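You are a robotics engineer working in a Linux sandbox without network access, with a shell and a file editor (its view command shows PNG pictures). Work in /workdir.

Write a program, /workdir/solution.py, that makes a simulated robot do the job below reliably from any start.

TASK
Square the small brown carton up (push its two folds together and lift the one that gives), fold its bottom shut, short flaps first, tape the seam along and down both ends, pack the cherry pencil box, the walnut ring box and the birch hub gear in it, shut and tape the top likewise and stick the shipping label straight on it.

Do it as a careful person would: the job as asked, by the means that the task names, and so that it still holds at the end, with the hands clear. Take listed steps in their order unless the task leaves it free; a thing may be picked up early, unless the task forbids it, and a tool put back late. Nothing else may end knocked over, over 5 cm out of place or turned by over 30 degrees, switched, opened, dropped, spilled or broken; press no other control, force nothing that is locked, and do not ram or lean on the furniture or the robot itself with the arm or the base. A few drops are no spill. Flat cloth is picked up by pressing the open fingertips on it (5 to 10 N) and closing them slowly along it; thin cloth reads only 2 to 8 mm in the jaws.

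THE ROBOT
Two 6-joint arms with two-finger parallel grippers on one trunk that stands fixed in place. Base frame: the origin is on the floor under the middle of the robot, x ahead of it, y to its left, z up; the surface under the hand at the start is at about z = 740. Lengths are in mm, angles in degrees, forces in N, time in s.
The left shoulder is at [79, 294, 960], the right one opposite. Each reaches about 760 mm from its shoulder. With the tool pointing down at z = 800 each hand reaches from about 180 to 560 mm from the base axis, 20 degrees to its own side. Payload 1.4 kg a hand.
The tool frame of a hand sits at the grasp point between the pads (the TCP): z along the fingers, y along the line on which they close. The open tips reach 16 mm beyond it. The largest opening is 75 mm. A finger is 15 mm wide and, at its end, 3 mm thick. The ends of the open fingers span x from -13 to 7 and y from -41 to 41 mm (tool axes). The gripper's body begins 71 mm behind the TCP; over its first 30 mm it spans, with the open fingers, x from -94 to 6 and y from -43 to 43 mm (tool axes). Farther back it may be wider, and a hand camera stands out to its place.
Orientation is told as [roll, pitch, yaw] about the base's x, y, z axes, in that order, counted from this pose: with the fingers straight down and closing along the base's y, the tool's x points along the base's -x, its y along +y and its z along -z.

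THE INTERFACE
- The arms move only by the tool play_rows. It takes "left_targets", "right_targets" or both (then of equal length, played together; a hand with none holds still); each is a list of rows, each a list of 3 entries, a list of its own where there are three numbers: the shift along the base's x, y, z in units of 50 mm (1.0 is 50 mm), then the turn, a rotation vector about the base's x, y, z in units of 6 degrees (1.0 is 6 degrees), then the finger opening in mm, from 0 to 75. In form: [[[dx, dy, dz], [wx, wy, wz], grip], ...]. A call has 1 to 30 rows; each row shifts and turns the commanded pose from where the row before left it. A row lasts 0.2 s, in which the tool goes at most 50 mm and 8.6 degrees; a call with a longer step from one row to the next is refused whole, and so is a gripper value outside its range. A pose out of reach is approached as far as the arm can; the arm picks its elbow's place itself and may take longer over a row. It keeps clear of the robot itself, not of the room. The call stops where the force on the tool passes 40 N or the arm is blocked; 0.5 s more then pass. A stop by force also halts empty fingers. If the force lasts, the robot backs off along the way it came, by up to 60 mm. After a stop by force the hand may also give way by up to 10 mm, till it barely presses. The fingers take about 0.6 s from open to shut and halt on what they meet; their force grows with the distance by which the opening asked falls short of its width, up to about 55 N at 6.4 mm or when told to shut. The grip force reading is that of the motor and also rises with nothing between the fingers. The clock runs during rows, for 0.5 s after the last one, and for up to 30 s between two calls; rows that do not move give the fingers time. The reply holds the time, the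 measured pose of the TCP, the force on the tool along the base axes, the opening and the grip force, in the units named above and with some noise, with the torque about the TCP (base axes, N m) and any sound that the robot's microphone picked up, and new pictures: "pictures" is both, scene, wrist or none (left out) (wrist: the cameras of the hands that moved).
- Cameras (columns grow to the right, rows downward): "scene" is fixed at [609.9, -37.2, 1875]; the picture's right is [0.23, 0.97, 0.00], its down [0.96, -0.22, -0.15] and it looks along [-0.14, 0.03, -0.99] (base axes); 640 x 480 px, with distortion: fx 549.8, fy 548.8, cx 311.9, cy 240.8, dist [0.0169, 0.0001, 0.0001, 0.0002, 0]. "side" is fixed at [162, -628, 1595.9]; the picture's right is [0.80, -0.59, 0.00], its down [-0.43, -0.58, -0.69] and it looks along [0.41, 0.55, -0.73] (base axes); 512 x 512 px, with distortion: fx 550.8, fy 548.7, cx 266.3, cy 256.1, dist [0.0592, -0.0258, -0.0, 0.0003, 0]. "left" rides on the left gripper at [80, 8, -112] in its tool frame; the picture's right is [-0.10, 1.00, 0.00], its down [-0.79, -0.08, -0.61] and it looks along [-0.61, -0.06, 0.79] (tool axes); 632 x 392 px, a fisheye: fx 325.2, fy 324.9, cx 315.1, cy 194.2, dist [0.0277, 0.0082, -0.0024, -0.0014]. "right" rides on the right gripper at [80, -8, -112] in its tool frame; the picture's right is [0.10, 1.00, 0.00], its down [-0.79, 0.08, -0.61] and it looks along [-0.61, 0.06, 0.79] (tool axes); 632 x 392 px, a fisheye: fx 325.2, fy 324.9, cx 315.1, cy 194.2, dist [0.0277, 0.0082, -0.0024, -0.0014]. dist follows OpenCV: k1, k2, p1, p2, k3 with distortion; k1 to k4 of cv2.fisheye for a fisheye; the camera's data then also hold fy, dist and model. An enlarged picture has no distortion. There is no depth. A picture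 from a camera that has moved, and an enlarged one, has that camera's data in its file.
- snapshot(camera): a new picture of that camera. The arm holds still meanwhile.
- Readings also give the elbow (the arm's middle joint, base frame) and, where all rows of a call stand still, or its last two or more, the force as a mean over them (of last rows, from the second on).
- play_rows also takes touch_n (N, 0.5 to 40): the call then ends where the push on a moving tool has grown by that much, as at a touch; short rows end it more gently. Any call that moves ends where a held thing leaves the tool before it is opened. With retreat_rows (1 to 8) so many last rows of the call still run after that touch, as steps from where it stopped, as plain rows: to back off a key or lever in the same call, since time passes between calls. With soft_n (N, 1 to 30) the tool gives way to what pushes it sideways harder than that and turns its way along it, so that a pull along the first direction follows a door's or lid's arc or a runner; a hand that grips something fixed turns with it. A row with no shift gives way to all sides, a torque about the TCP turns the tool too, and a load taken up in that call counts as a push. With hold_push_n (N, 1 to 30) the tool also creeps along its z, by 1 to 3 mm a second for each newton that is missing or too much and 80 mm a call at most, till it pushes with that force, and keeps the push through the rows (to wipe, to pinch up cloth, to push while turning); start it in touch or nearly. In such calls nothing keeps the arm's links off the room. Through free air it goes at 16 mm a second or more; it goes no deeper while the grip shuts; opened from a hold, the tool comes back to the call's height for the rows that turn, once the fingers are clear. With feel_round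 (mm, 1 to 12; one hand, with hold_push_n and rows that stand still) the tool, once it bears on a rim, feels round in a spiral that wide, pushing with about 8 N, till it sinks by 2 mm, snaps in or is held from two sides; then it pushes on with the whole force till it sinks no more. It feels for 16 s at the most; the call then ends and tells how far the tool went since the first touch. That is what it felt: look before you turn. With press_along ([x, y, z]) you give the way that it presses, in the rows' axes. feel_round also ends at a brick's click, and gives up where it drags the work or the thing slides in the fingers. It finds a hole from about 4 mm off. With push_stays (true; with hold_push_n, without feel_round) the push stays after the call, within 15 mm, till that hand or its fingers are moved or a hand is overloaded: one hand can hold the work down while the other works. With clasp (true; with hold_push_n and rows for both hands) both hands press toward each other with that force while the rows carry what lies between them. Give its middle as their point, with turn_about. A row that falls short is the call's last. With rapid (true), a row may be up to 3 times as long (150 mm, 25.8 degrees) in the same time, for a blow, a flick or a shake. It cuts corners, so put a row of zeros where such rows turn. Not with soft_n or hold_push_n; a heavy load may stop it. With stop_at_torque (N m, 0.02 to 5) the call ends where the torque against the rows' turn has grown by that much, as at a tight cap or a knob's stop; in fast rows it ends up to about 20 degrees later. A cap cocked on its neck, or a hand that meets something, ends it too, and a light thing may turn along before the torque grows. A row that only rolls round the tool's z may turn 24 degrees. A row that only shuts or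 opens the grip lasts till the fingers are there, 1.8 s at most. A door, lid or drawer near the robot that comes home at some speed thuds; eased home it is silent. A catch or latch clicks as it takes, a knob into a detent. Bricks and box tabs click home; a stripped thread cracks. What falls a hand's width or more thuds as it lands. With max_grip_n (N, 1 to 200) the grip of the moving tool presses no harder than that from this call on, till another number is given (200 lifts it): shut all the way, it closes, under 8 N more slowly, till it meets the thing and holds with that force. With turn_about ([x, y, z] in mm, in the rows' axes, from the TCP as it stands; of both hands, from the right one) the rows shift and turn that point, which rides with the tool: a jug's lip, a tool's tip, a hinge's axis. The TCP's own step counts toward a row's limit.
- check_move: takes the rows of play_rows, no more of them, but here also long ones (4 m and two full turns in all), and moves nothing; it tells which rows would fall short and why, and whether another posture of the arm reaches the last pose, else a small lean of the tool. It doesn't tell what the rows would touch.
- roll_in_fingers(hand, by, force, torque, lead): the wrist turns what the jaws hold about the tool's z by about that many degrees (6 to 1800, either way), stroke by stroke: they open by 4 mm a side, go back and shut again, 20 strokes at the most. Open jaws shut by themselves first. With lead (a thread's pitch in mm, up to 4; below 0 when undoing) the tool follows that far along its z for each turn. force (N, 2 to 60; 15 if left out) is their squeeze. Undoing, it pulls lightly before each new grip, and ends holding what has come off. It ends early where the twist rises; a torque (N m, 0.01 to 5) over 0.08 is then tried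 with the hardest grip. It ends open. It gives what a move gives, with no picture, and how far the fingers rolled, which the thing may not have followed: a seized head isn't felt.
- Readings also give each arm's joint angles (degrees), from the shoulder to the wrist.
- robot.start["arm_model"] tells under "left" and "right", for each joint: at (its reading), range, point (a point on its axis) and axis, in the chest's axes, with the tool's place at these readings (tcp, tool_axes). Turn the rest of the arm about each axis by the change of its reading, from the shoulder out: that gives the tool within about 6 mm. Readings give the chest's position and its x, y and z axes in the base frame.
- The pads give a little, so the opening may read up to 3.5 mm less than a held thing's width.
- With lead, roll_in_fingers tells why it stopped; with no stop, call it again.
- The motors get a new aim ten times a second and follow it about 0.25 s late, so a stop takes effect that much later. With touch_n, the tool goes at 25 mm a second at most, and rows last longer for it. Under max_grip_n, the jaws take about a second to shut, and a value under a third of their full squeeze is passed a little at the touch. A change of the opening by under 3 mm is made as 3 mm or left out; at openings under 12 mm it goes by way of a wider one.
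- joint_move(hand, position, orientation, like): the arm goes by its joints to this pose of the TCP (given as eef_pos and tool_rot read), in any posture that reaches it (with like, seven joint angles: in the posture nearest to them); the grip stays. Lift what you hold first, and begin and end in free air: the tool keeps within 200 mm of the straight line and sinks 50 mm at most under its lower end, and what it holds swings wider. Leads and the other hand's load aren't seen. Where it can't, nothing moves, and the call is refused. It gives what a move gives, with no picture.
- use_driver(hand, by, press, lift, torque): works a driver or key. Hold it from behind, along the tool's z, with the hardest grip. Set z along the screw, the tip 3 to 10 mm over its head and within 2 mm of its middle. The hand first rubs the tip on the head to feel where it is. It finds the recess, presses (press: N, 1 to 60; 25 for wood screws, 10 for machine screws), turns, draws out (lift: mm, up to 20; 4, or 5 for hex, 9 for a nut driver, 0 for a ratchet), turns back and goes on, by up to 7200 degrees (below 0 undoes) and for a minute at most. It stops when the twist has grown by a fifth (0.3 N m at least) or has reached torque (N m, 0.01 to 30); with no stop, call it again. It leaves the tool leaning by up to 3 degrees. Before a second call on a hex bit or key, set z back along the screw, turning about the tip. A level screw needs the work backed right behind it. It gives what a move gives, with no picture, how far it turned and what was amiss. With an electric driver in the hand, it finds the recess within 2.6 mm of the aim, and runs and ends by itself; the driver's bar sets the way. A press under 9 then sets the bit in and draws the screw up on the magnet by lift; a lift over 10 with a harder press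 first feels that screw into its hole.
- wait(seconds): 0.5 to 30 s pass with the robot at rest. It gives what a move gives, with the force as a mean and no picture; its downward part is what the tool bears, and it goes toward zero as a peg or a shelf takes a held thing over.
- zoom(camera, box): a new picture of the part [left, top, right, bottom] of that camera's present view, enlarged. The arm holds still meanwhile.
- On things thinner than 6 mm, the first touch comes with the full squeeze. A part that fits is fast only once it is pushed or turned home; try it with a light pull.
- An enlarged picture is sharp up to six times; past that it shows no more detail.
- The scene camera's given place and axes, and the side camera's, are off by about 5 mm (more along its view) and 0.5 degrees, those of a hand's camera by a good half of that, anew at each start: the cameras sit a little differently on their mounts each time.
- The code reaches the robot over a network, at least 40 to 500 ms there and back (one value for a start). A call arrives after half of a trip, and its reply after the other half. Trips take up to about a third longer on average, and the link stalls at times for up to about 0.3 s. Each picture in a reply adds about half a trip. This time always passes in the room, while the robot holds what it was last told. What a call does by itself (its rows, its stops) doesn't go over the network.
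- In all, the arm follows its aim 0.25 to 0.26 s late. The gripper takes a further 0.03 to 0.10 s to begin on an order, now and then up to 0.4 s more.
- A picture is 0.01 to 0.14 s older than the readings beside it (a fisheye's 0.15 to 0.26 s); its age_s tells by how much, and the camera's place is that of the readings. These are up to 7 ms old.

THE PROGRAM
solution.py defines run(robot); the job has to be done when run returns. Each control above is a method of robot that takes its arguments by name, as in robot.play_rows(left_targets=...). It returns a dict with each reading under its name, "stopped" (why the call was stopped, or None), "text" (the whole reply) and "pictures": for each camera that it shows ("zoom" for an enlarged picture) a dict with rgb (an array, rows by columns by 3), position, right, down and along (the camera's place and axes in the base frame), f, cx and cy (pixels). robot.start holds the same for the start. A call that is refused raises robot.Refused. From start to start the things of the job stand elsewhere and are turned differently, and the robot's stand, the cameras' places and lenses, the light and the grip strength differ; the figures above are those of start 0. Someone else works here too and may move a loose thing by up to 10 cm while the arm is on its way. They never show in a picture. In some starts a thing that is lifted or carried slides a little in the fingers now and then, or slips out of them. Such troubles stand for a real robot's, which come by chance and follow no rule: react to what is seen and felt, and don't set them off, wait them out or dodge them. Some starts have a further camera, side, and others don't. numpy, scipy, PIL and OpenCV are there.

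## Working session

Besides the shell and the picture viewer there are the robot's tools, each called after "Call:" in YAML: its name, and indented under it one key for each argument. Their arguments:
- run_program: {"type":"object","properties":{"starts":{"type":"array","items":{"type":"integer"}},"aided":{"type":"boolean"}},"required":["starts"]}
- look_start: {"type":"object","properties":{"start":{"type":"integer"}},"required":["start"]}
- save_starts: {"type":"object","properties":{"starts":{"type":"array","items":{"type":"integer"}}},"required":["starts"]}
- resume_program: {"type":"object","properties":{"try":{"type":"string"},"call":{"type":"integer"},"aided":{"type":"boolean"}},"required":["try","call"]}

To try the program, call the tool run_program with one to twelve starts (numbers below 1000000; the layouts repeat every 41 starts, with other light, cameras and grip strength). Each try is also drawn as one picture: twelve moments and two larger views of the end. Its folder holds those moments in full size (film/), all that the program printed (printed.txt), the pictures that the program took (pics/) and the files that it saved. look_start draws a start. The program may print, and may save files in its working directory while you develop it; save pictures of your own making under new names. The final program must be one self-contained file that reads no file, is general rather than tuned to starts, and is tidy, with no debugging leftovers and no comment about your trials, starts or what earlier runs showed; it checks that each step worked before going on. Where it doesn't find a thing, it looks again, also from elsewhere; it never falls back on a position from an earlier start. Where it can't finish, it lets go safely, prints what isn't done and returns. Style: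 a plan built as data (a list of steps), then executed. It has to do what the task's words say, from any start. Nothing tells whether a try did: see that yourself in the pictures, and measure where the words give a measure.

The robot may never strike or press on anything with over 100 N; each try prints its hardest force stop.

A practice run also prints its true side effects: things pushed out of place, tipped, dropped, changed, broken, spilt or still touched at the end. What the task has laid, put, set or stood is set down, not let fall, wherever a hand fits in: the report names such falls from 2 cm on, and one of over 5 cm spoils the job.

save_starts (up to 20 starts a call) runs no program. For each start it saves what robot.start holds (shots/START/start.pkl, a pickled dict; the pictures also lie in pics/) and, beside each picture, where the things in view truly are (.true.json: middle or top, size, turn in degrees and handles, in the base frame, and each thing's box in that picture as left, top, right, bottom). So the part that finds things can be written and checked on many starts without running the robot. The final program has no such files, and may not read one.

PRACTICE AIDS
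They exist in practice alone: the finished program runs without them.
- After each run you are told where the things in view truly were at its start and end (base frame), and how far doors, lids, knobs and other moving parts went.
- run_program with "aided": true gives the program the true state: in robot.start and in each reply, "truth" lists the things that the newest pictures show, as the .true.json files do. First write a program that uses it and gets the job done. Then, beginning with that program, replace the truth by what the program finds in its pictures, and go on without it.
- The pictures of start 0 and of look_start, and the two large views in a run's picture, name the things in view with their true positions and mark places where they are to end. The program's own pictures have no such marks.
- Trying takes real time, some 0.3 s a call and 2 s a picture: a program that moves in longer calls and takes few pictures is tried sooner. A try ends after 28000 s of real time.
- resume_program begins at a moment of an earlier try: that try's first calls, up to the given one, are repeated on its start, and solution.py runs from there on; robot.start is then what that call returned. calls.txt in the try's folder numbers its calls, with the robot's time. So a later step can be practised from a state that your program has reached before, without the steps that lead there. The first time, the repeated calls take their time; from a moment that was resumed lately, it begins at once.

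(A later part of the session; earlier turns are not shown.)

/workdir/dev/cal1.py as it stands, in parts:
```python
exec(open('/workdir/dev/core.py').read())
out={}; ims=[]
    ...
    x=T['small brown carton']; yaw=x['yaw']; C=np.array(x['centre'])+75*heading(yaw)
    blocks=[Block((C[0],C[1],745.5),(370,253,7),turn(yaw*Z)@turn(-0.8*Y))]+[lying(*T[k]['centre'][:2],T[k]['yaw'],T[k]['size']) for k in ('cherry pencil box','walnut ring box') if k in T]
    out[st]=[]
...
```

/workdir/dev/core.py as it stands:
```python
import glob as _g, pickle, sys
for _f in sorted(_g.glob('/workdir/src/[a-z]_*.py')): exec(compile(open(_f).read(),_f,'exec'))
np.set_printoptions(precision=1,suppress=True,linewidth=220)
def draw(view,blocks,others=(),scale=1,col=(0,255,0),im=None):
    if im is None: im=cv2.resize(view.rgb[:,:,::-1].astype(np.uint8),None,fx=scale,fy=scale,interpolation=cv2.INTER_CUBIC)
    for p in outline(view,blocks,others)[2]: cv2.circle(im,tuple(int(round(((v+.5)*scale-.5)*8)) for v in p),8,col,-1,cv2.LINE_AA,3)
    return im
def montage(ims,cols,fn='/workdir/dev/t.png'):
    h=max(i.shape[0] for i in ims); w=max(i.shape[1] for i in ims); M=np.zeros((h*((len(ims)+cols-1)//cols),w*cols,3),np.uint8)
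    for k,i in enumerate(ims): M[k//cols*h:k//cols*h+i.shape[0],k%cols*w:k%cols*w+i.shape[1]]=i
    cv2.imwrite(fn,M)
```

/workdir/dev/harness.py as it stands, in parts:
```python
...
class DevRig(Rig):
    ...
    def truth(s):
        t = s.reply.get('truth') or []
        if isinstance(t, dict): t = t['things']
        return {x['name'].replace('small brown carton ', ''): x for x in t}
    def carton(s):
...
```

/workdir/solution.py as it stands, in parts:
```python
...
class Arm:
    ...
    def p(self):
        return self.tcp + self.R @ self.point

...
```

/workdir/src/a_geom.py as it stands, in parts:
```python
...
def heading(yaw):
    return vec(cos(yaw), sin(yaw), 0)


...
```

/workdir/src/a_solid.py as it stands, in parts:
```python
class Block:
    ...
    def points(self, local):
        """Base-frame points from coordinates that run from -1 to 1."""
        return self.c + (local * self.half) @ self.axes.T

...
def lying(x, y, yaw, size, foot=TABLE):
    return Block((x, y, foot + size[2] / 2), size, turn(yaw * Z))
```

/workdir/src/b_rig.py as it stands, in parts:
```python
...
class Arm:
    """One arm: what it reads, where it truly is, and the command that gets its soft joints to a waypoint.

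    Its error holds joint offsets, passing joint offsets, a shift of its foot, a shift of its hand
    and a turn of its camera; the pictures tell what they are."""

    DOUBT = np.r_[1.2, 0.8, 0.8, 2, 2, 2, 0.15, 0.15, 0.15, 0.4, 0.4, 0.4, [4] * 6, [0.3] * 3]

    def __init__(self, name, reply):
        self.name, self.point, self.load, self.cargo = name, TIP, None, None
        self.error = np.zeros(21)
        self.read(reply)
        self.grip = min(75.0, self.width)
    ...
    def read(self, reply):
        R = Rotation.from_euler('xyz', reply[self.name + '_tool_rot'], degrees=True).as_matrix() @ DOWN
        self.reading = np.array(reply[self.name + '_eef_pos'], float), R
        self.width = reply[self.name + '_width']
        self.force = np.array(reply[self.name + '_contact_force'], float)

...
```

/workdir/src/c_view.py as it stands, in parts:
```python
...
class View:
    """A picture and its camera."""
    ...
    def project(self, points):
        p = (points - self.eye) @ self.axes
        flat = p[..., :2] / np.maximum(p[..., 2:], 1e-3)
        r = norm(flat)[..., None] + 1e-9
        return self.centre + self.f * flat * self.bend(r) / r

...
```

```bash
cd /workdir; cat > dev/lay2.py <<'EOF'
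exec(open('/workdir/dev/core.py').read())
ims=[]; k=0.2
for st in range(40):
    s=pickle.load(open(f'/workdir/shots/{st}/start.pkl','rb')); v=View(s['pictures']['scene'])
    xs=np.arange(900,100,-1/k); ys=np.arange(650,-750,-1/k); P=np.stack([*np.meshgrid(xs,ys,indexing='ij'),np.full((len(xs),len(ys)),740.)],-1)
    u=v.project(P).astype(np.float32); im=cv2.remap(s['pictures']['scene']['rgb'][:,:,::-1].copy(),u[...,0],u[...,1],cv2.INTER_AREA)
    px=lambda p:(int((650-p[1])*k),int((900-p[0])*k))
    import json,glob; T={}
    for f in glob.glob(f'/workdir/shots/{st}/pics/*.true.json'): T.update({x['name']:x for x in json.load(open(f))['things']})
    for n in ('cherry pencil box','walnut ring box','birch hub gear','small brown carton','label feeder','shipping label','red tape gun'):
        if n in T:
            x=T[n]; c=np.array(x['centre']); sz=x['size']
            if n=='small brown carton': c=c+75*heading(x['yaw']); sz=(370,252,1)
            b=lying(c[0],c[1],x['yaw'],sz); cv2.polylines(im,[np.array([px(p) for p in b.points(np.array([(1,1,0),(1,-1,0),(-1,-1,0),(-1,1,0)]))])],True,(0,255,0),1)
    b=lying(420,15,-70,(223,153,1)); cv2.polylines(im,[np.array([px(p) for p in b.points(np.array([(1,1,0),(1,-1,0),(-1,-1,0),(-1,1,0)]))])],True,(0,0,255),1)
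    cv2.putText(im,str(st),(3,14),0,0.5,(0,255,255),1); ims.append(im)
montage(ims,6)
EOF
python3 dev/lay2.py
```

```text
(no output)
```

View /workdir/dev/t.png

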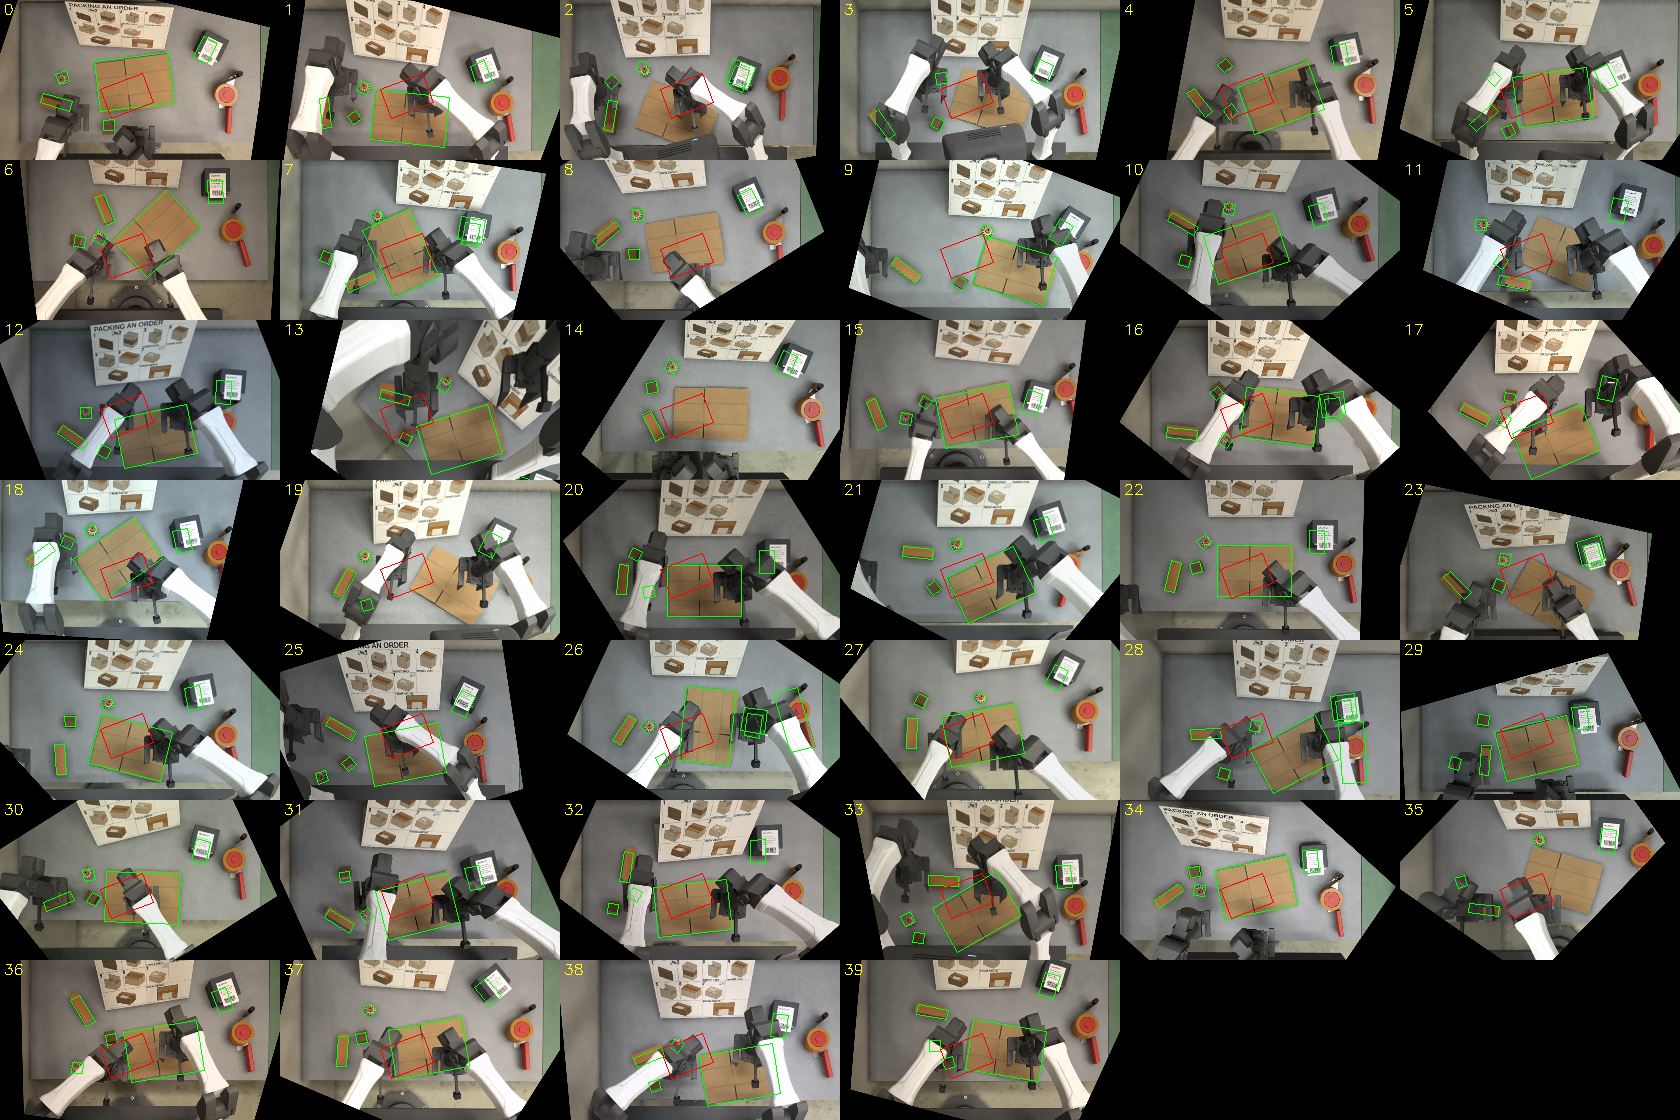

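```bash
cd /workdir; wc -l src/* dev/*.py
```

```text
  176 src/a_geom.py
   25 src/a_solid.py
  235 src/b_rig.py
  263 src/c_view.py
   71 src/d_steps.py
  186 dev/L.py
   15 dev/cal1.py
   33 dev/cal2.py
    7 dev/cal3.py
   36 dev/cal4.py
   15 dev/cal5.py
    8 dev/cal6.py
   11 dev/core.py
   18 dev/dry.py
   26 dev/e.py
   72 dev/harness.py
   32 dev/kin.py
   13 dev/lay.py
   17 dev/lay2.py
  103 dev/lib0.py
  186 dev/lib1.py
   16 dev/mont.py
   44 dev/q.py
   21 dev/rect.py
   26 dev/s1.py
   17 dev/s2.py
    9 dev/s3.py
   38 dev/s4.py
   11 dev/s5.py
   24 dev/s6.py
 1754 total
```

```bash
cd /workdir; cat src/a_geom.py src/a_solid.py src/b_rig.py
```

```text
import copy
import itertools
import time

import cv2
import numpy as np
from scipy import ndimage, optimize
from scipy.spatial.transform import Rotation

# ----------------------------------------------------------------------------- geometry

HANDS = LEFT, RIGHT = 'left', 'right'
SIDE = {LEFT: 1, RIGHT: -1}
OTHER = {LEFT: RIGHT, RIGHT: LEFT}
X, Y, Z = np.eye(3)
DOWN = np.diag([-1.0, 1.0, -1.0])
TABLE = 740.0


def vec(*x):
    return np.array(x, float)


def sin(a):
    return np.sin(np.radians(a))


def cos(a):
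    return np.cos(np.radians(a))


def tan(a):
    return np.tan(np.radians(a))


def atan2(y, x):
    return np.degrees(np.arctan2(y, x))


def wrap(a, period=360):
    return (a + period / 2) % period - period / 2


def norm(v):
    return np.linalg.norm(v, axis=-1)


def unit(v):
    return np.asarray(v, float) / norm(v)[..., None]


def turn(v):
    """Rotation matrix of a rotation vector in degrees."""
    return Rotation.from_rotvec(v, degrees=True).as_matrix()


def turn_of(R):
    return Rotation.from_matrix(R).as_rotvec(degrees=True)


def heading(yaw):
    return vec(cos(yaw), sin(yaw), 0)


def yaw_of(v):
    return atan2(v[1], v[0])


def aim(z, x):
    """Tool axes with the fingers along z and the camera toward x."""
    z = unit(z)
    x = unit(x - z * (x @ z))
    return np.c_[x, np.cross(z, x), z]


def tool(yaw, lean=0, roll=0):
    """Fingers down, leant toward the heading yaw, then rolled about themselves."""
    return turn(yaw * Z) @ turn(-lean * Y) @ DOWN @ turn(roll * Z)


# ----------------------------------------------------------------------------- the arms

TIP = vec(-3, 0, 16)
UPPER, FORE, FORE_BEND, WRIST, HAND, OFFSET = 264.0, 252.24, 13.76, 74.0, 166.3, 44.0
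LIMITS = np.array([[-148, 173], [-88, 118], [20, 175], [-88, 88], [2, 178], [-118, 118]])


def inverse(hand, p, R):
    """Joint angles for TCP poses (any leading shape); the elbow reads straight where out of reach."""
    s = SIDE[hand]
    x, z = R[..., 0], R[..., 2]
    w = p - HAND * z - OFFSET * x - vec(60, 300 * s, 960)
    az = atan2(w[..., 1], w[..., 0])
    pitch = atan2(-z[..., 2], z[..., 0] * cos(az) + z[..., 1] * sin(az))
    out = np.hypot(w[..., 0], w[..., 1]) - 20 - WRIST * cos(pitch)
    up = w[..., 2] + WRIST * sin(pitch)
    c = (out ** 2 + up ** 2 - UPPER ** 2 - FORE ** 2) / (2 * UPPER * FORE)
    bend = np.degrees(np.arccos(np.clip(c, -1, 1)))
    q2 = atan2(out, up) - atan2(FORE * sin(bend), UPPER + FORE * cos(bend))
    q3 = bend + FORE_BEND - 50 * np.maximum(c - 1, 0)
    q5 = 90 + s * np.degrees(np.arcsin(np.clip(z[..., 1] * cos(az) - z[..., 0] * sin(az), -1, 1)))
    n = np.stack([sin(pitch) * cos(az), sin(pitch) * sin(az), cos(pitch)], -1)
    q6 = -s * atan2((x * np.cross(n, z)).sum(-1), -(x * n).sum(-1))
    return np.stack([-s * az, q2, q3, wrap(pitch - q2 - q3 + 90), q5, q6], -1)


def forward(hand, q):
    """TCP, tool axes, and a point on each joint's axis with that axis."""
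    s = SIDE[hand]
    q = np.asarray(q, float)[..., None]
    q1, q2, q3, q4, q5, q6 = (q[..., k, :] for k in range(6))
    out = cos(q1) * X - s * sin(q1) * Y
    side = np.cross(Z, out)
    pitch = q2 + q3 + q4 - 90
    link, n = cos(pitch) * out - sin(pitch) * Z, sin(pitch) * out + cos(pitch) * Z
    base = vec(60, 300 * s, 960) + 0 * out
    shoulder = base + 20 * out
    elbow = shoulder + UPPER * (sin(q2) * out + cos(q2) * Z)
    wrist = elbow + FORE * (sin(q2 + q3 - FORE_BEND) * out + cos(q2 + q3 - FORE_BEND) * Z)
    centre = wrist + WRIST * link
    z = sin(q5) * link - s * cos(q5) * side
    x = -cos(q6) * n - s * sin(q6) * np.cross(n, z)
    return (centre + HAND * z + OFFSET * x, np.stack([x, np.cross(z, x), z], -1),
            np.stack([base, shoulder, elbow, wrist, centre, centre], -2),
            np.stack([-s * Z + 0 * out, side, side, side, s * n, -s * z], -2))


def leeway(q):
    """Degrees left to the nearest joint limit."""
    return np.minimum(q - LIMITS[:, 0], LIMITS[:, 1] - q).min(-1)


def hand_balls(hand, opening):
    """Balls (x, y, z, radius) in tool axes that cover the gripper and its camera."""
    finger = [(-3, 2, 10, 6), (-8, 4, -8, 11), (-12, 7, -32, 17), (-38, 7, -45, 14),
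              (-12, 9, -58, 18), (-44, 9, -60, 16), (-74, 9, -62, 13)]
    balls = [(x, s * (y + opening / 2), z, r) for x, y, z, r in finger for s in (-1, 1)]
    balls += [(x, y, -86, 17) for x in (-79, -44, -9) for y in (-28, 0, 28)]
    balls += [(-44, 0, -118, 31), (-44, 0, -145, 33), (-44, 0, -170, 42)]
    balls += [(x, 8 * SIDE[hand], -120, r) for x, r in ((10, 8), (35, 8), (58, 8), (86, 19))]
    return np.array(balls, float)


def placed(balls, p, R):
    centres = p[..., None, :] + balls[:, :3] @ np.swapaxes(R, -1, -2)
    return np.concatenate([centres, np.broadcast_to(balls[:, 3:], centres.shape[:-1] + (1,))], -1)


def arm_balls(hand, q, opening=0):
    """Balls in the base frame that cover the hand, the wrist and the forearm."""
    p, R, P, _ = forward(hand, q)
    links = [(P[..., 3, :], 48), ((P[..., 3, :] + P[..., 4, :]) / 2, 48)]
    links += [(P[..., 2, :] * (1 - t) + P[..., 3, :] * t, 34) for t in (0, .25, .5, .75)]
    links = np.stack([np.concatenate([c, np.full(c.shape[:-1] + (1,), r)], -1) for c, r in links], -2)
    return np.concatenate([placed(hand_balls(hand, opening), p, R), links], -2)


def gap_to_box(balls, low, high, origin=np.zeros(3), axes=np.eye(3)):
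    p = (balls[..., :3] - origin) @ axes
    d = np.maximum(np.asarray(low) - p, p - np.asarray(high))
    return (norm(np.maximum(d, 0)) + np.minimum(d.max(-1), 0) - balls[..., 3]).min(-1)


def gap_between(a, b):
    d = norm(a[..., :, None, :3] - b[..., None, :, :3]) - a[..., :, None, 3] - b[..., None, :, 3]
    return d.min((-1, -2))


def gap_to_trunk(balls):
    gap = gap_to_box(balls, (-80, -440, 790), (163, 440, 850))
    for x, y, r in ((-45, 0, 30), (60, 300, 60), (60, -300, 60)):
        top = np.inf if y == 0 else 1000
        d = np.hypot(np.hypot(balls[..., 0] - x, balls[..., 1] - y), np.maximum(balls[..., 2] - top, 0))
        gap = np.minimum(gap, (d - r - balls[..., 3]).min(-1))
    return gap



class Block:
    """A cuboid: its middle, its size and its axes."""

    def __init__(self, c, size, axes=np.eye(3)):
        self.c, self.half, self.axes = np.asarray(c, float), np.asarray(size, float) / 2, axes

    def points(self, local):
        """Base-frame points from coordinates that run from -1 to 1."""
        return self.c + (local * self.half) @ self.axes.T

    def gap(self, balls):
        return gap_to_box(balls, -self.half, self.half, self.c, self.axes)

    def depth(self, eye, rays):
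        """How far along each ray the block begins; infinite where the ray misses it."""
        with np.errstate(divide='ignore', invalid='ignore'):
            ends = (np.array([-self.half, self.half])[:, None] - (eye - self.c) @ self.axes) / (rays @ self.axes)
        near, far = ends.min(0).max(-1), ends.max(0).min(-1)
        return np.where((near < far) & (far > 0), near, np.inf)


def lying(x, y, yaw, size, foot=TABLE):
    return Block((x, y, foot + size[2] / 2), size, turn(yaw * Z))
# ----------------------------------------------------------------------------- motion

STICTION = vec(0.37, 1.5, 0.95, 1.1, 0.95, 0.7)     # degrees by which a joint trails its command
SAG = vec(0, 0, -0.4, 0, 0, 0)
STIFFNESS = vec(80, 80, 80, 10, 10, 10)             # N m per radian
FLEX = vec(0.05, 0.05, 0.05, 1.0, 0.9, 1.0)         # degrees per N m that the motors do not read
PLAY = vec(0.12, 0.1, 0, 0.5, 0.62, 0.73)           # degrees of backlash to either side
RATES = vec(1.6, 1.3, 1.0, 0.9, 0.9, 0.6)           # how much of the tool's speed each joint takes up


class Fault(Exception):
    """A step did not work out."""


class At:
    """A waypoint: the arm's working point at p, tool axes R, the opening, and the force and moment to exert."""

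    def __init__(self, p=None, R=None, grip=None, push=None, twist=(0, 0, 0)):
        self.p, self.R, self.grip = p, R, grip
        self.push = push if push is None or len(push) == 6 else np.r_[push, twist]

    def after(self, last):
        return At(*(old if new is None else new for new, old in
                    zip((self.p, self.R, self.grip, self.push), (last.p, last.R, last.grip, last.push))))

    def toward(self, end, t):
        return At(self.p + t * (end.p - self.p), turn(t * turn_of(end.R @ self.R.T)) @ self.R,
                  end.grip, self.push + t * (end.push - self.push))


class Arm:
    """One arm: what it reads, where it truly is, and the command that gets its soft joints to a waypoint.

    Its error holds joint offsets, passing joint offsets, a shift of its foot, a shift of its hand
    and a turn of its camera; the pictures tell what they are."""

    DOUBT = np.r_[1.2, 0.8, 0.8, 2, 2, 2, 0.15, 0.15, 0.15, 0.4, 0.4, 0.4, [4] * 6, [0.3] * 3]

    def __init__(self, name, reply):
        self.name, self.point, self.load, self.cargo = name, TIP, None, None
        self.error = np.zeros(21)
        self.read(reply)
        self.grip = min(75.0, self.width)
        self.resync()

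    def read(self, reply):
        R = Rotation.from_euler('xyz', reply[self.name + '_tool_rot'], degrees=True).as_matrix() @ DOWN
        self.reading = np.array(reply[self.name + '_eef_pos'], float), R
        self.width = reply[self.name + '_width']
        self.force = np.array(reply[self.name + '_contact_force'], float)

    def resync(self):
        self.sent, self.lag = self.reading, np.zeros(6)
        self.give = FLEX * self.torques(inverse(self.name, *self.reading), np.zeros(6))[0]
        self.q, self.push = self.angles(), np.zeros(6)

    def angles(self, error=None):
        error = self.error if error is None else error
        return inverse(self.name, *self.reading) + error[:6] + error[6:12] + self.give

    def pose(self, q=None, error=None):
        """The true TCP and tool axes, as the arm stands or at other joint angles."""
        error = self.error if error is None else error
        tcp, R = forward(self.name, self.angles(error) if q is None else q)[:2]
        return tcp + error[12:15] + R @ error[15:18], R

    def at(self, q, push=(0, 0, 0)):
        tcp, R = self.pose(q)
        return At(tcp + R @ self.point, R, self.grip, push)

    @property
    def now(self):
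        return self.at(self.angles(), self.push)

    @property
    def goal(self):
        return self.at(self.q, self.push)

    def joints(self, at):
        return inverse(self.name, at.p - at.R @ (self.point + self.error[15:18]) - self.error[12:15], at.R)

    def leeway(self, at):
        return leeway(self.joints(at) - self.error[:6])

    def balls(self):
        balls = arm_balls(self.name, self.q, self.grip)
        return balls if self.cargo is None else np.vstack([balls, placed(self.cargo, *self.pose(self.q))])

    def torques(self, q, push):
        """What the arm's own weight puts on each joint, and what each exerts for the load and the push."""
        tcp, R, origins, axes = forward(self.name, q)

        def moment(force, p):
            return np.cross(axes, p - origins) @ force / 1000

        own = moment(-8 * Z, tcp + R @ vec(-35, 0, -105)) + moment(-4 * Z, origins[4]) * (np.arange(6) < 4)
        exerted = moment(push[:3], tcp + R @ self.point) + axes @ push[3:]
        if self.load:
            exerted += moment(self.load[0] * Z, tcp + R @ self.load[1])
        return own, exerted

    def command(self, at):
        """The pose to command so that the arm arrives at this waypoint and exerts its push."""
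        q = self.joints(at)
        self.lag = np.clip(self.lag + 8 * (q - self.q), -STICTION, STICTION)
        own, exerted = self.torques(q, at.push)
        self.give = FLEX * (own - exerted) - PLAY * np.clip(self.lag / STICTION + exerted / 0.2, -1, 1)
        self.q, self.grip, self.push = q, at.grip, at.push
        q = q - self.error[:6] - self.error[6:12] - self.give + self.lag + SAG + np.degrees(exerted / STIFFNESS)
        return forward(self.name, np.clip(q, LIMITS[:, 0], LIMITS[:, 1]))[:2]

    def believe(self, error):
        self.q = self.q + (error - self.error)[:12].reshape(2, 6).sum(0)
        self.error = error


class Rig:
    """Both arms and the cameras."""

    def __init__(self, robot):
        self.robot, self.reply = robot, robot.start
        self.arms = {hand: Arm(hand, robot.start) for hand in HANDS}
        self.left, self.right = self.arms[LEFT], self.arms[RIGHT]

    def call(self, control, **arguments):
        try:
            self.reply = getattr(self.robot, control)(**arguments)
        except self.robot.Refused as refusal:
            raise Fault(f'{control} was refused: {refusal}')
        for arm in self.arms.values():
            if arm.name + '_eef_pos' in self.reply:
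                arm.read(self.reply)
        return self.reply

    def move(self, speed=30, spin=6, rows=1, pictures='none', **arguments):
        """Straight moves through waypoints, given by hand name; two hands keep step leg by leg."""
        legs = {hand: arguments.pop(hand) for hand in HANDS if hand in arguments}
        legs = {hand: leg if isinstance(leg, list) else [leg] for hand, leg in legs.items()}
        last = {hand: self.arms[hand].goal for hand in legs}
        paths = {hand: [] for hand in legs}
        for k in range(max(map(len, legs.values()))):
            ends = {hand: (leg[k] if k < len(leg) else At()).after(last[hand]) for hand, leg in legs.items()}
            n = int(np.ceil(max(max(rows, norm(ends[hand].p - last[hand].p) / speed,
                                    norm(turn_of(ends[hand].R @ last[hand].R.T)) / spin) for hand in legs)))
            for hand in legs:
                paths[hand] += [last[hand].toward(ends[hand], (i + 1) / n) for i in range(n)]
            last = ends
        return self.play(paths, pictures, **arguments)

    def play(self, paths, pictures='none', **arguments):
        """Plays one waypoint a row. A stop by force is a fault unless a touch was asked for."""
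        for hand, path in paths.items():
            if min(map(self.arms[hand].leeway, path)) < -3:
                raise Fault(f'the {hand} arm cannot reach there')
        targets = {hand: [] for hand in paths}
        for hand in paths:
            self.arms[hand].q = self.arms[hand].angles()
        for points in zip(*paths.values()):
            steps = {}
            for hand, at in zip(paths, points):
                arm = self.arms[hand]
                (p0, R0), arm.sent = arm.sent, arm.command(at)
                steps[hand] = arm.sent[0] - p0, turn_of(arm.sent[1] @ R0.T)
            n = int(max(max(norm(shift) / 49, norm(w) / 8.5) for shift, w in steps.values())) + 1
            for hand, (shift, w) in steps.items():
                targets[hand] += [[(shift / 50 / n).tolist(), (w / 6 / n).tolist(), float(self.arms[hand].grip)]] * n
        count = len(next(iter(targets.values())))
        for k in range(0, count, 30):
            reply = self.call('play_rows', pictures=pictures if k + 30 >= count else 'none', **arguments,
                              **{hand + '_targets': rows[k:k + 30] for hand, rows in targets.items()})
            if reply['stopped'] or 'out of reach' in reply['text']:
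                for hand in paths:
                    self.arms[hand].resync()
                if 'touch_n' not in arguments:
                    raise Fault(f"the move was cut short: {reply['stopped'] or 'out of reach'}")
                break
        return reply

    def glide(self, spin=8, **corners):
        """Moves by the joints, through the given joint angles."""
        paths = {}
        for hand, (qs, grip) in corners.items():
            arm = self.arms[hand]
            paths[hand] = [At(grip=grip).after(arm.at(q)) for q in joint_path([arm.q, *qs], spin)]
        n = max(map(len, paths.values()))
        return self.play({hand: path + path[-1:] * (n - len(path)) for hand, path in paths.items()})

    def gap(self, hand, q, opening, blocks):
        """How far the arm, and what it carries, is from everything else at these joint angles."""
        arm = self.arms[hand]
        balls = arm_balls(hand, q, opening)
        if arm.cargo is not None:
            balls = np.concatenate([balls, placed(arm.cargo, *forward(hand, q)[:2])], -2)
        gaps = [(balls[..., 2] - balls[..., 3]).min(-1) - TABLE, gap_to_trunk(balls),
                gap_between(balls, self.arms[OTHER[hand]].balls())] + [block.gap(balls) for block in blocks]
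        return np.min(gaps, 0)

    def route(self, hand, end, opening, blocks, margin=30):
        """Joint angles to pass through, so as to reach the end with room to spare."""
        start = self.arms[hand].q
        ends = self.gap(hand, np.array([start, end]), opening, blocks)
        random = np.random.default_rng(0)
        routes = [[start, end]]
        for wide in np.linspace(0.15, 1, 400):
            hub = (start + end) / 2 + wide * (random.normal(size=6) * (25, 20, 25, 30, 25, 30) + (-10, -25, -20, 15, 0, 0))
            a, b = random.uniform(0.4, 1, 2)
            vias = [q + t * (hub - (start + end) / 2) + t * random.uniform() * ((start + end) / 2 - q)
                    for q, t in ((start, a), (end, b))]
            routes.append([start, *np.clip(vias, LIMITS[:, 0] + 8, LIMITS[:, 1] - 8), end])
        best, spare = None, -np.inf
        for route in sorted(routes, key=lambda r: np.abs(np.diff(r, axis=0) * RATES).max(1).sum()):
            q = joint_path(route, 5)
            need = np.minimum(margin, np.minimum(ends[0] + 0.5 * np.abs((q - start) * RATES).max(1),
                                                 ends[1] + 0.5 * np.abs((q - end) * RATES).max(1)) - 3)
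            left = (self.gap(hand, q, opening, blocks) - need).min()
            if left > spare:
                best, spare = route[1:], left
            if left >= 0:
                break
        if spare < -margin / 2:
            raise Fault(f'the {hand} arm finds no free way')
        return best

    def travel(self, hand, to, blocks=(), spin=8):
        """Through free air to a waypoint, or to joint angles."""
        arm = self.arms[hand]
        end, grip = (arm.joints(to), arm.grip if to.grip is None else to.grip) if isinstance(to, At) else (to, arm.grip)
        self.eyes.forget(hand)
        return self.glide(spin, **{hand: (self.route(hand, end, max(grip, arm.grip), blocks), grip)})


def joint_path(corners, step):
    return np.vstack([np.linspace(a, b, int(np.abs((b - a) * RATES).max() / step) + 2)[1:]
                      for a, b in zip(corners, corners[1:])])
```

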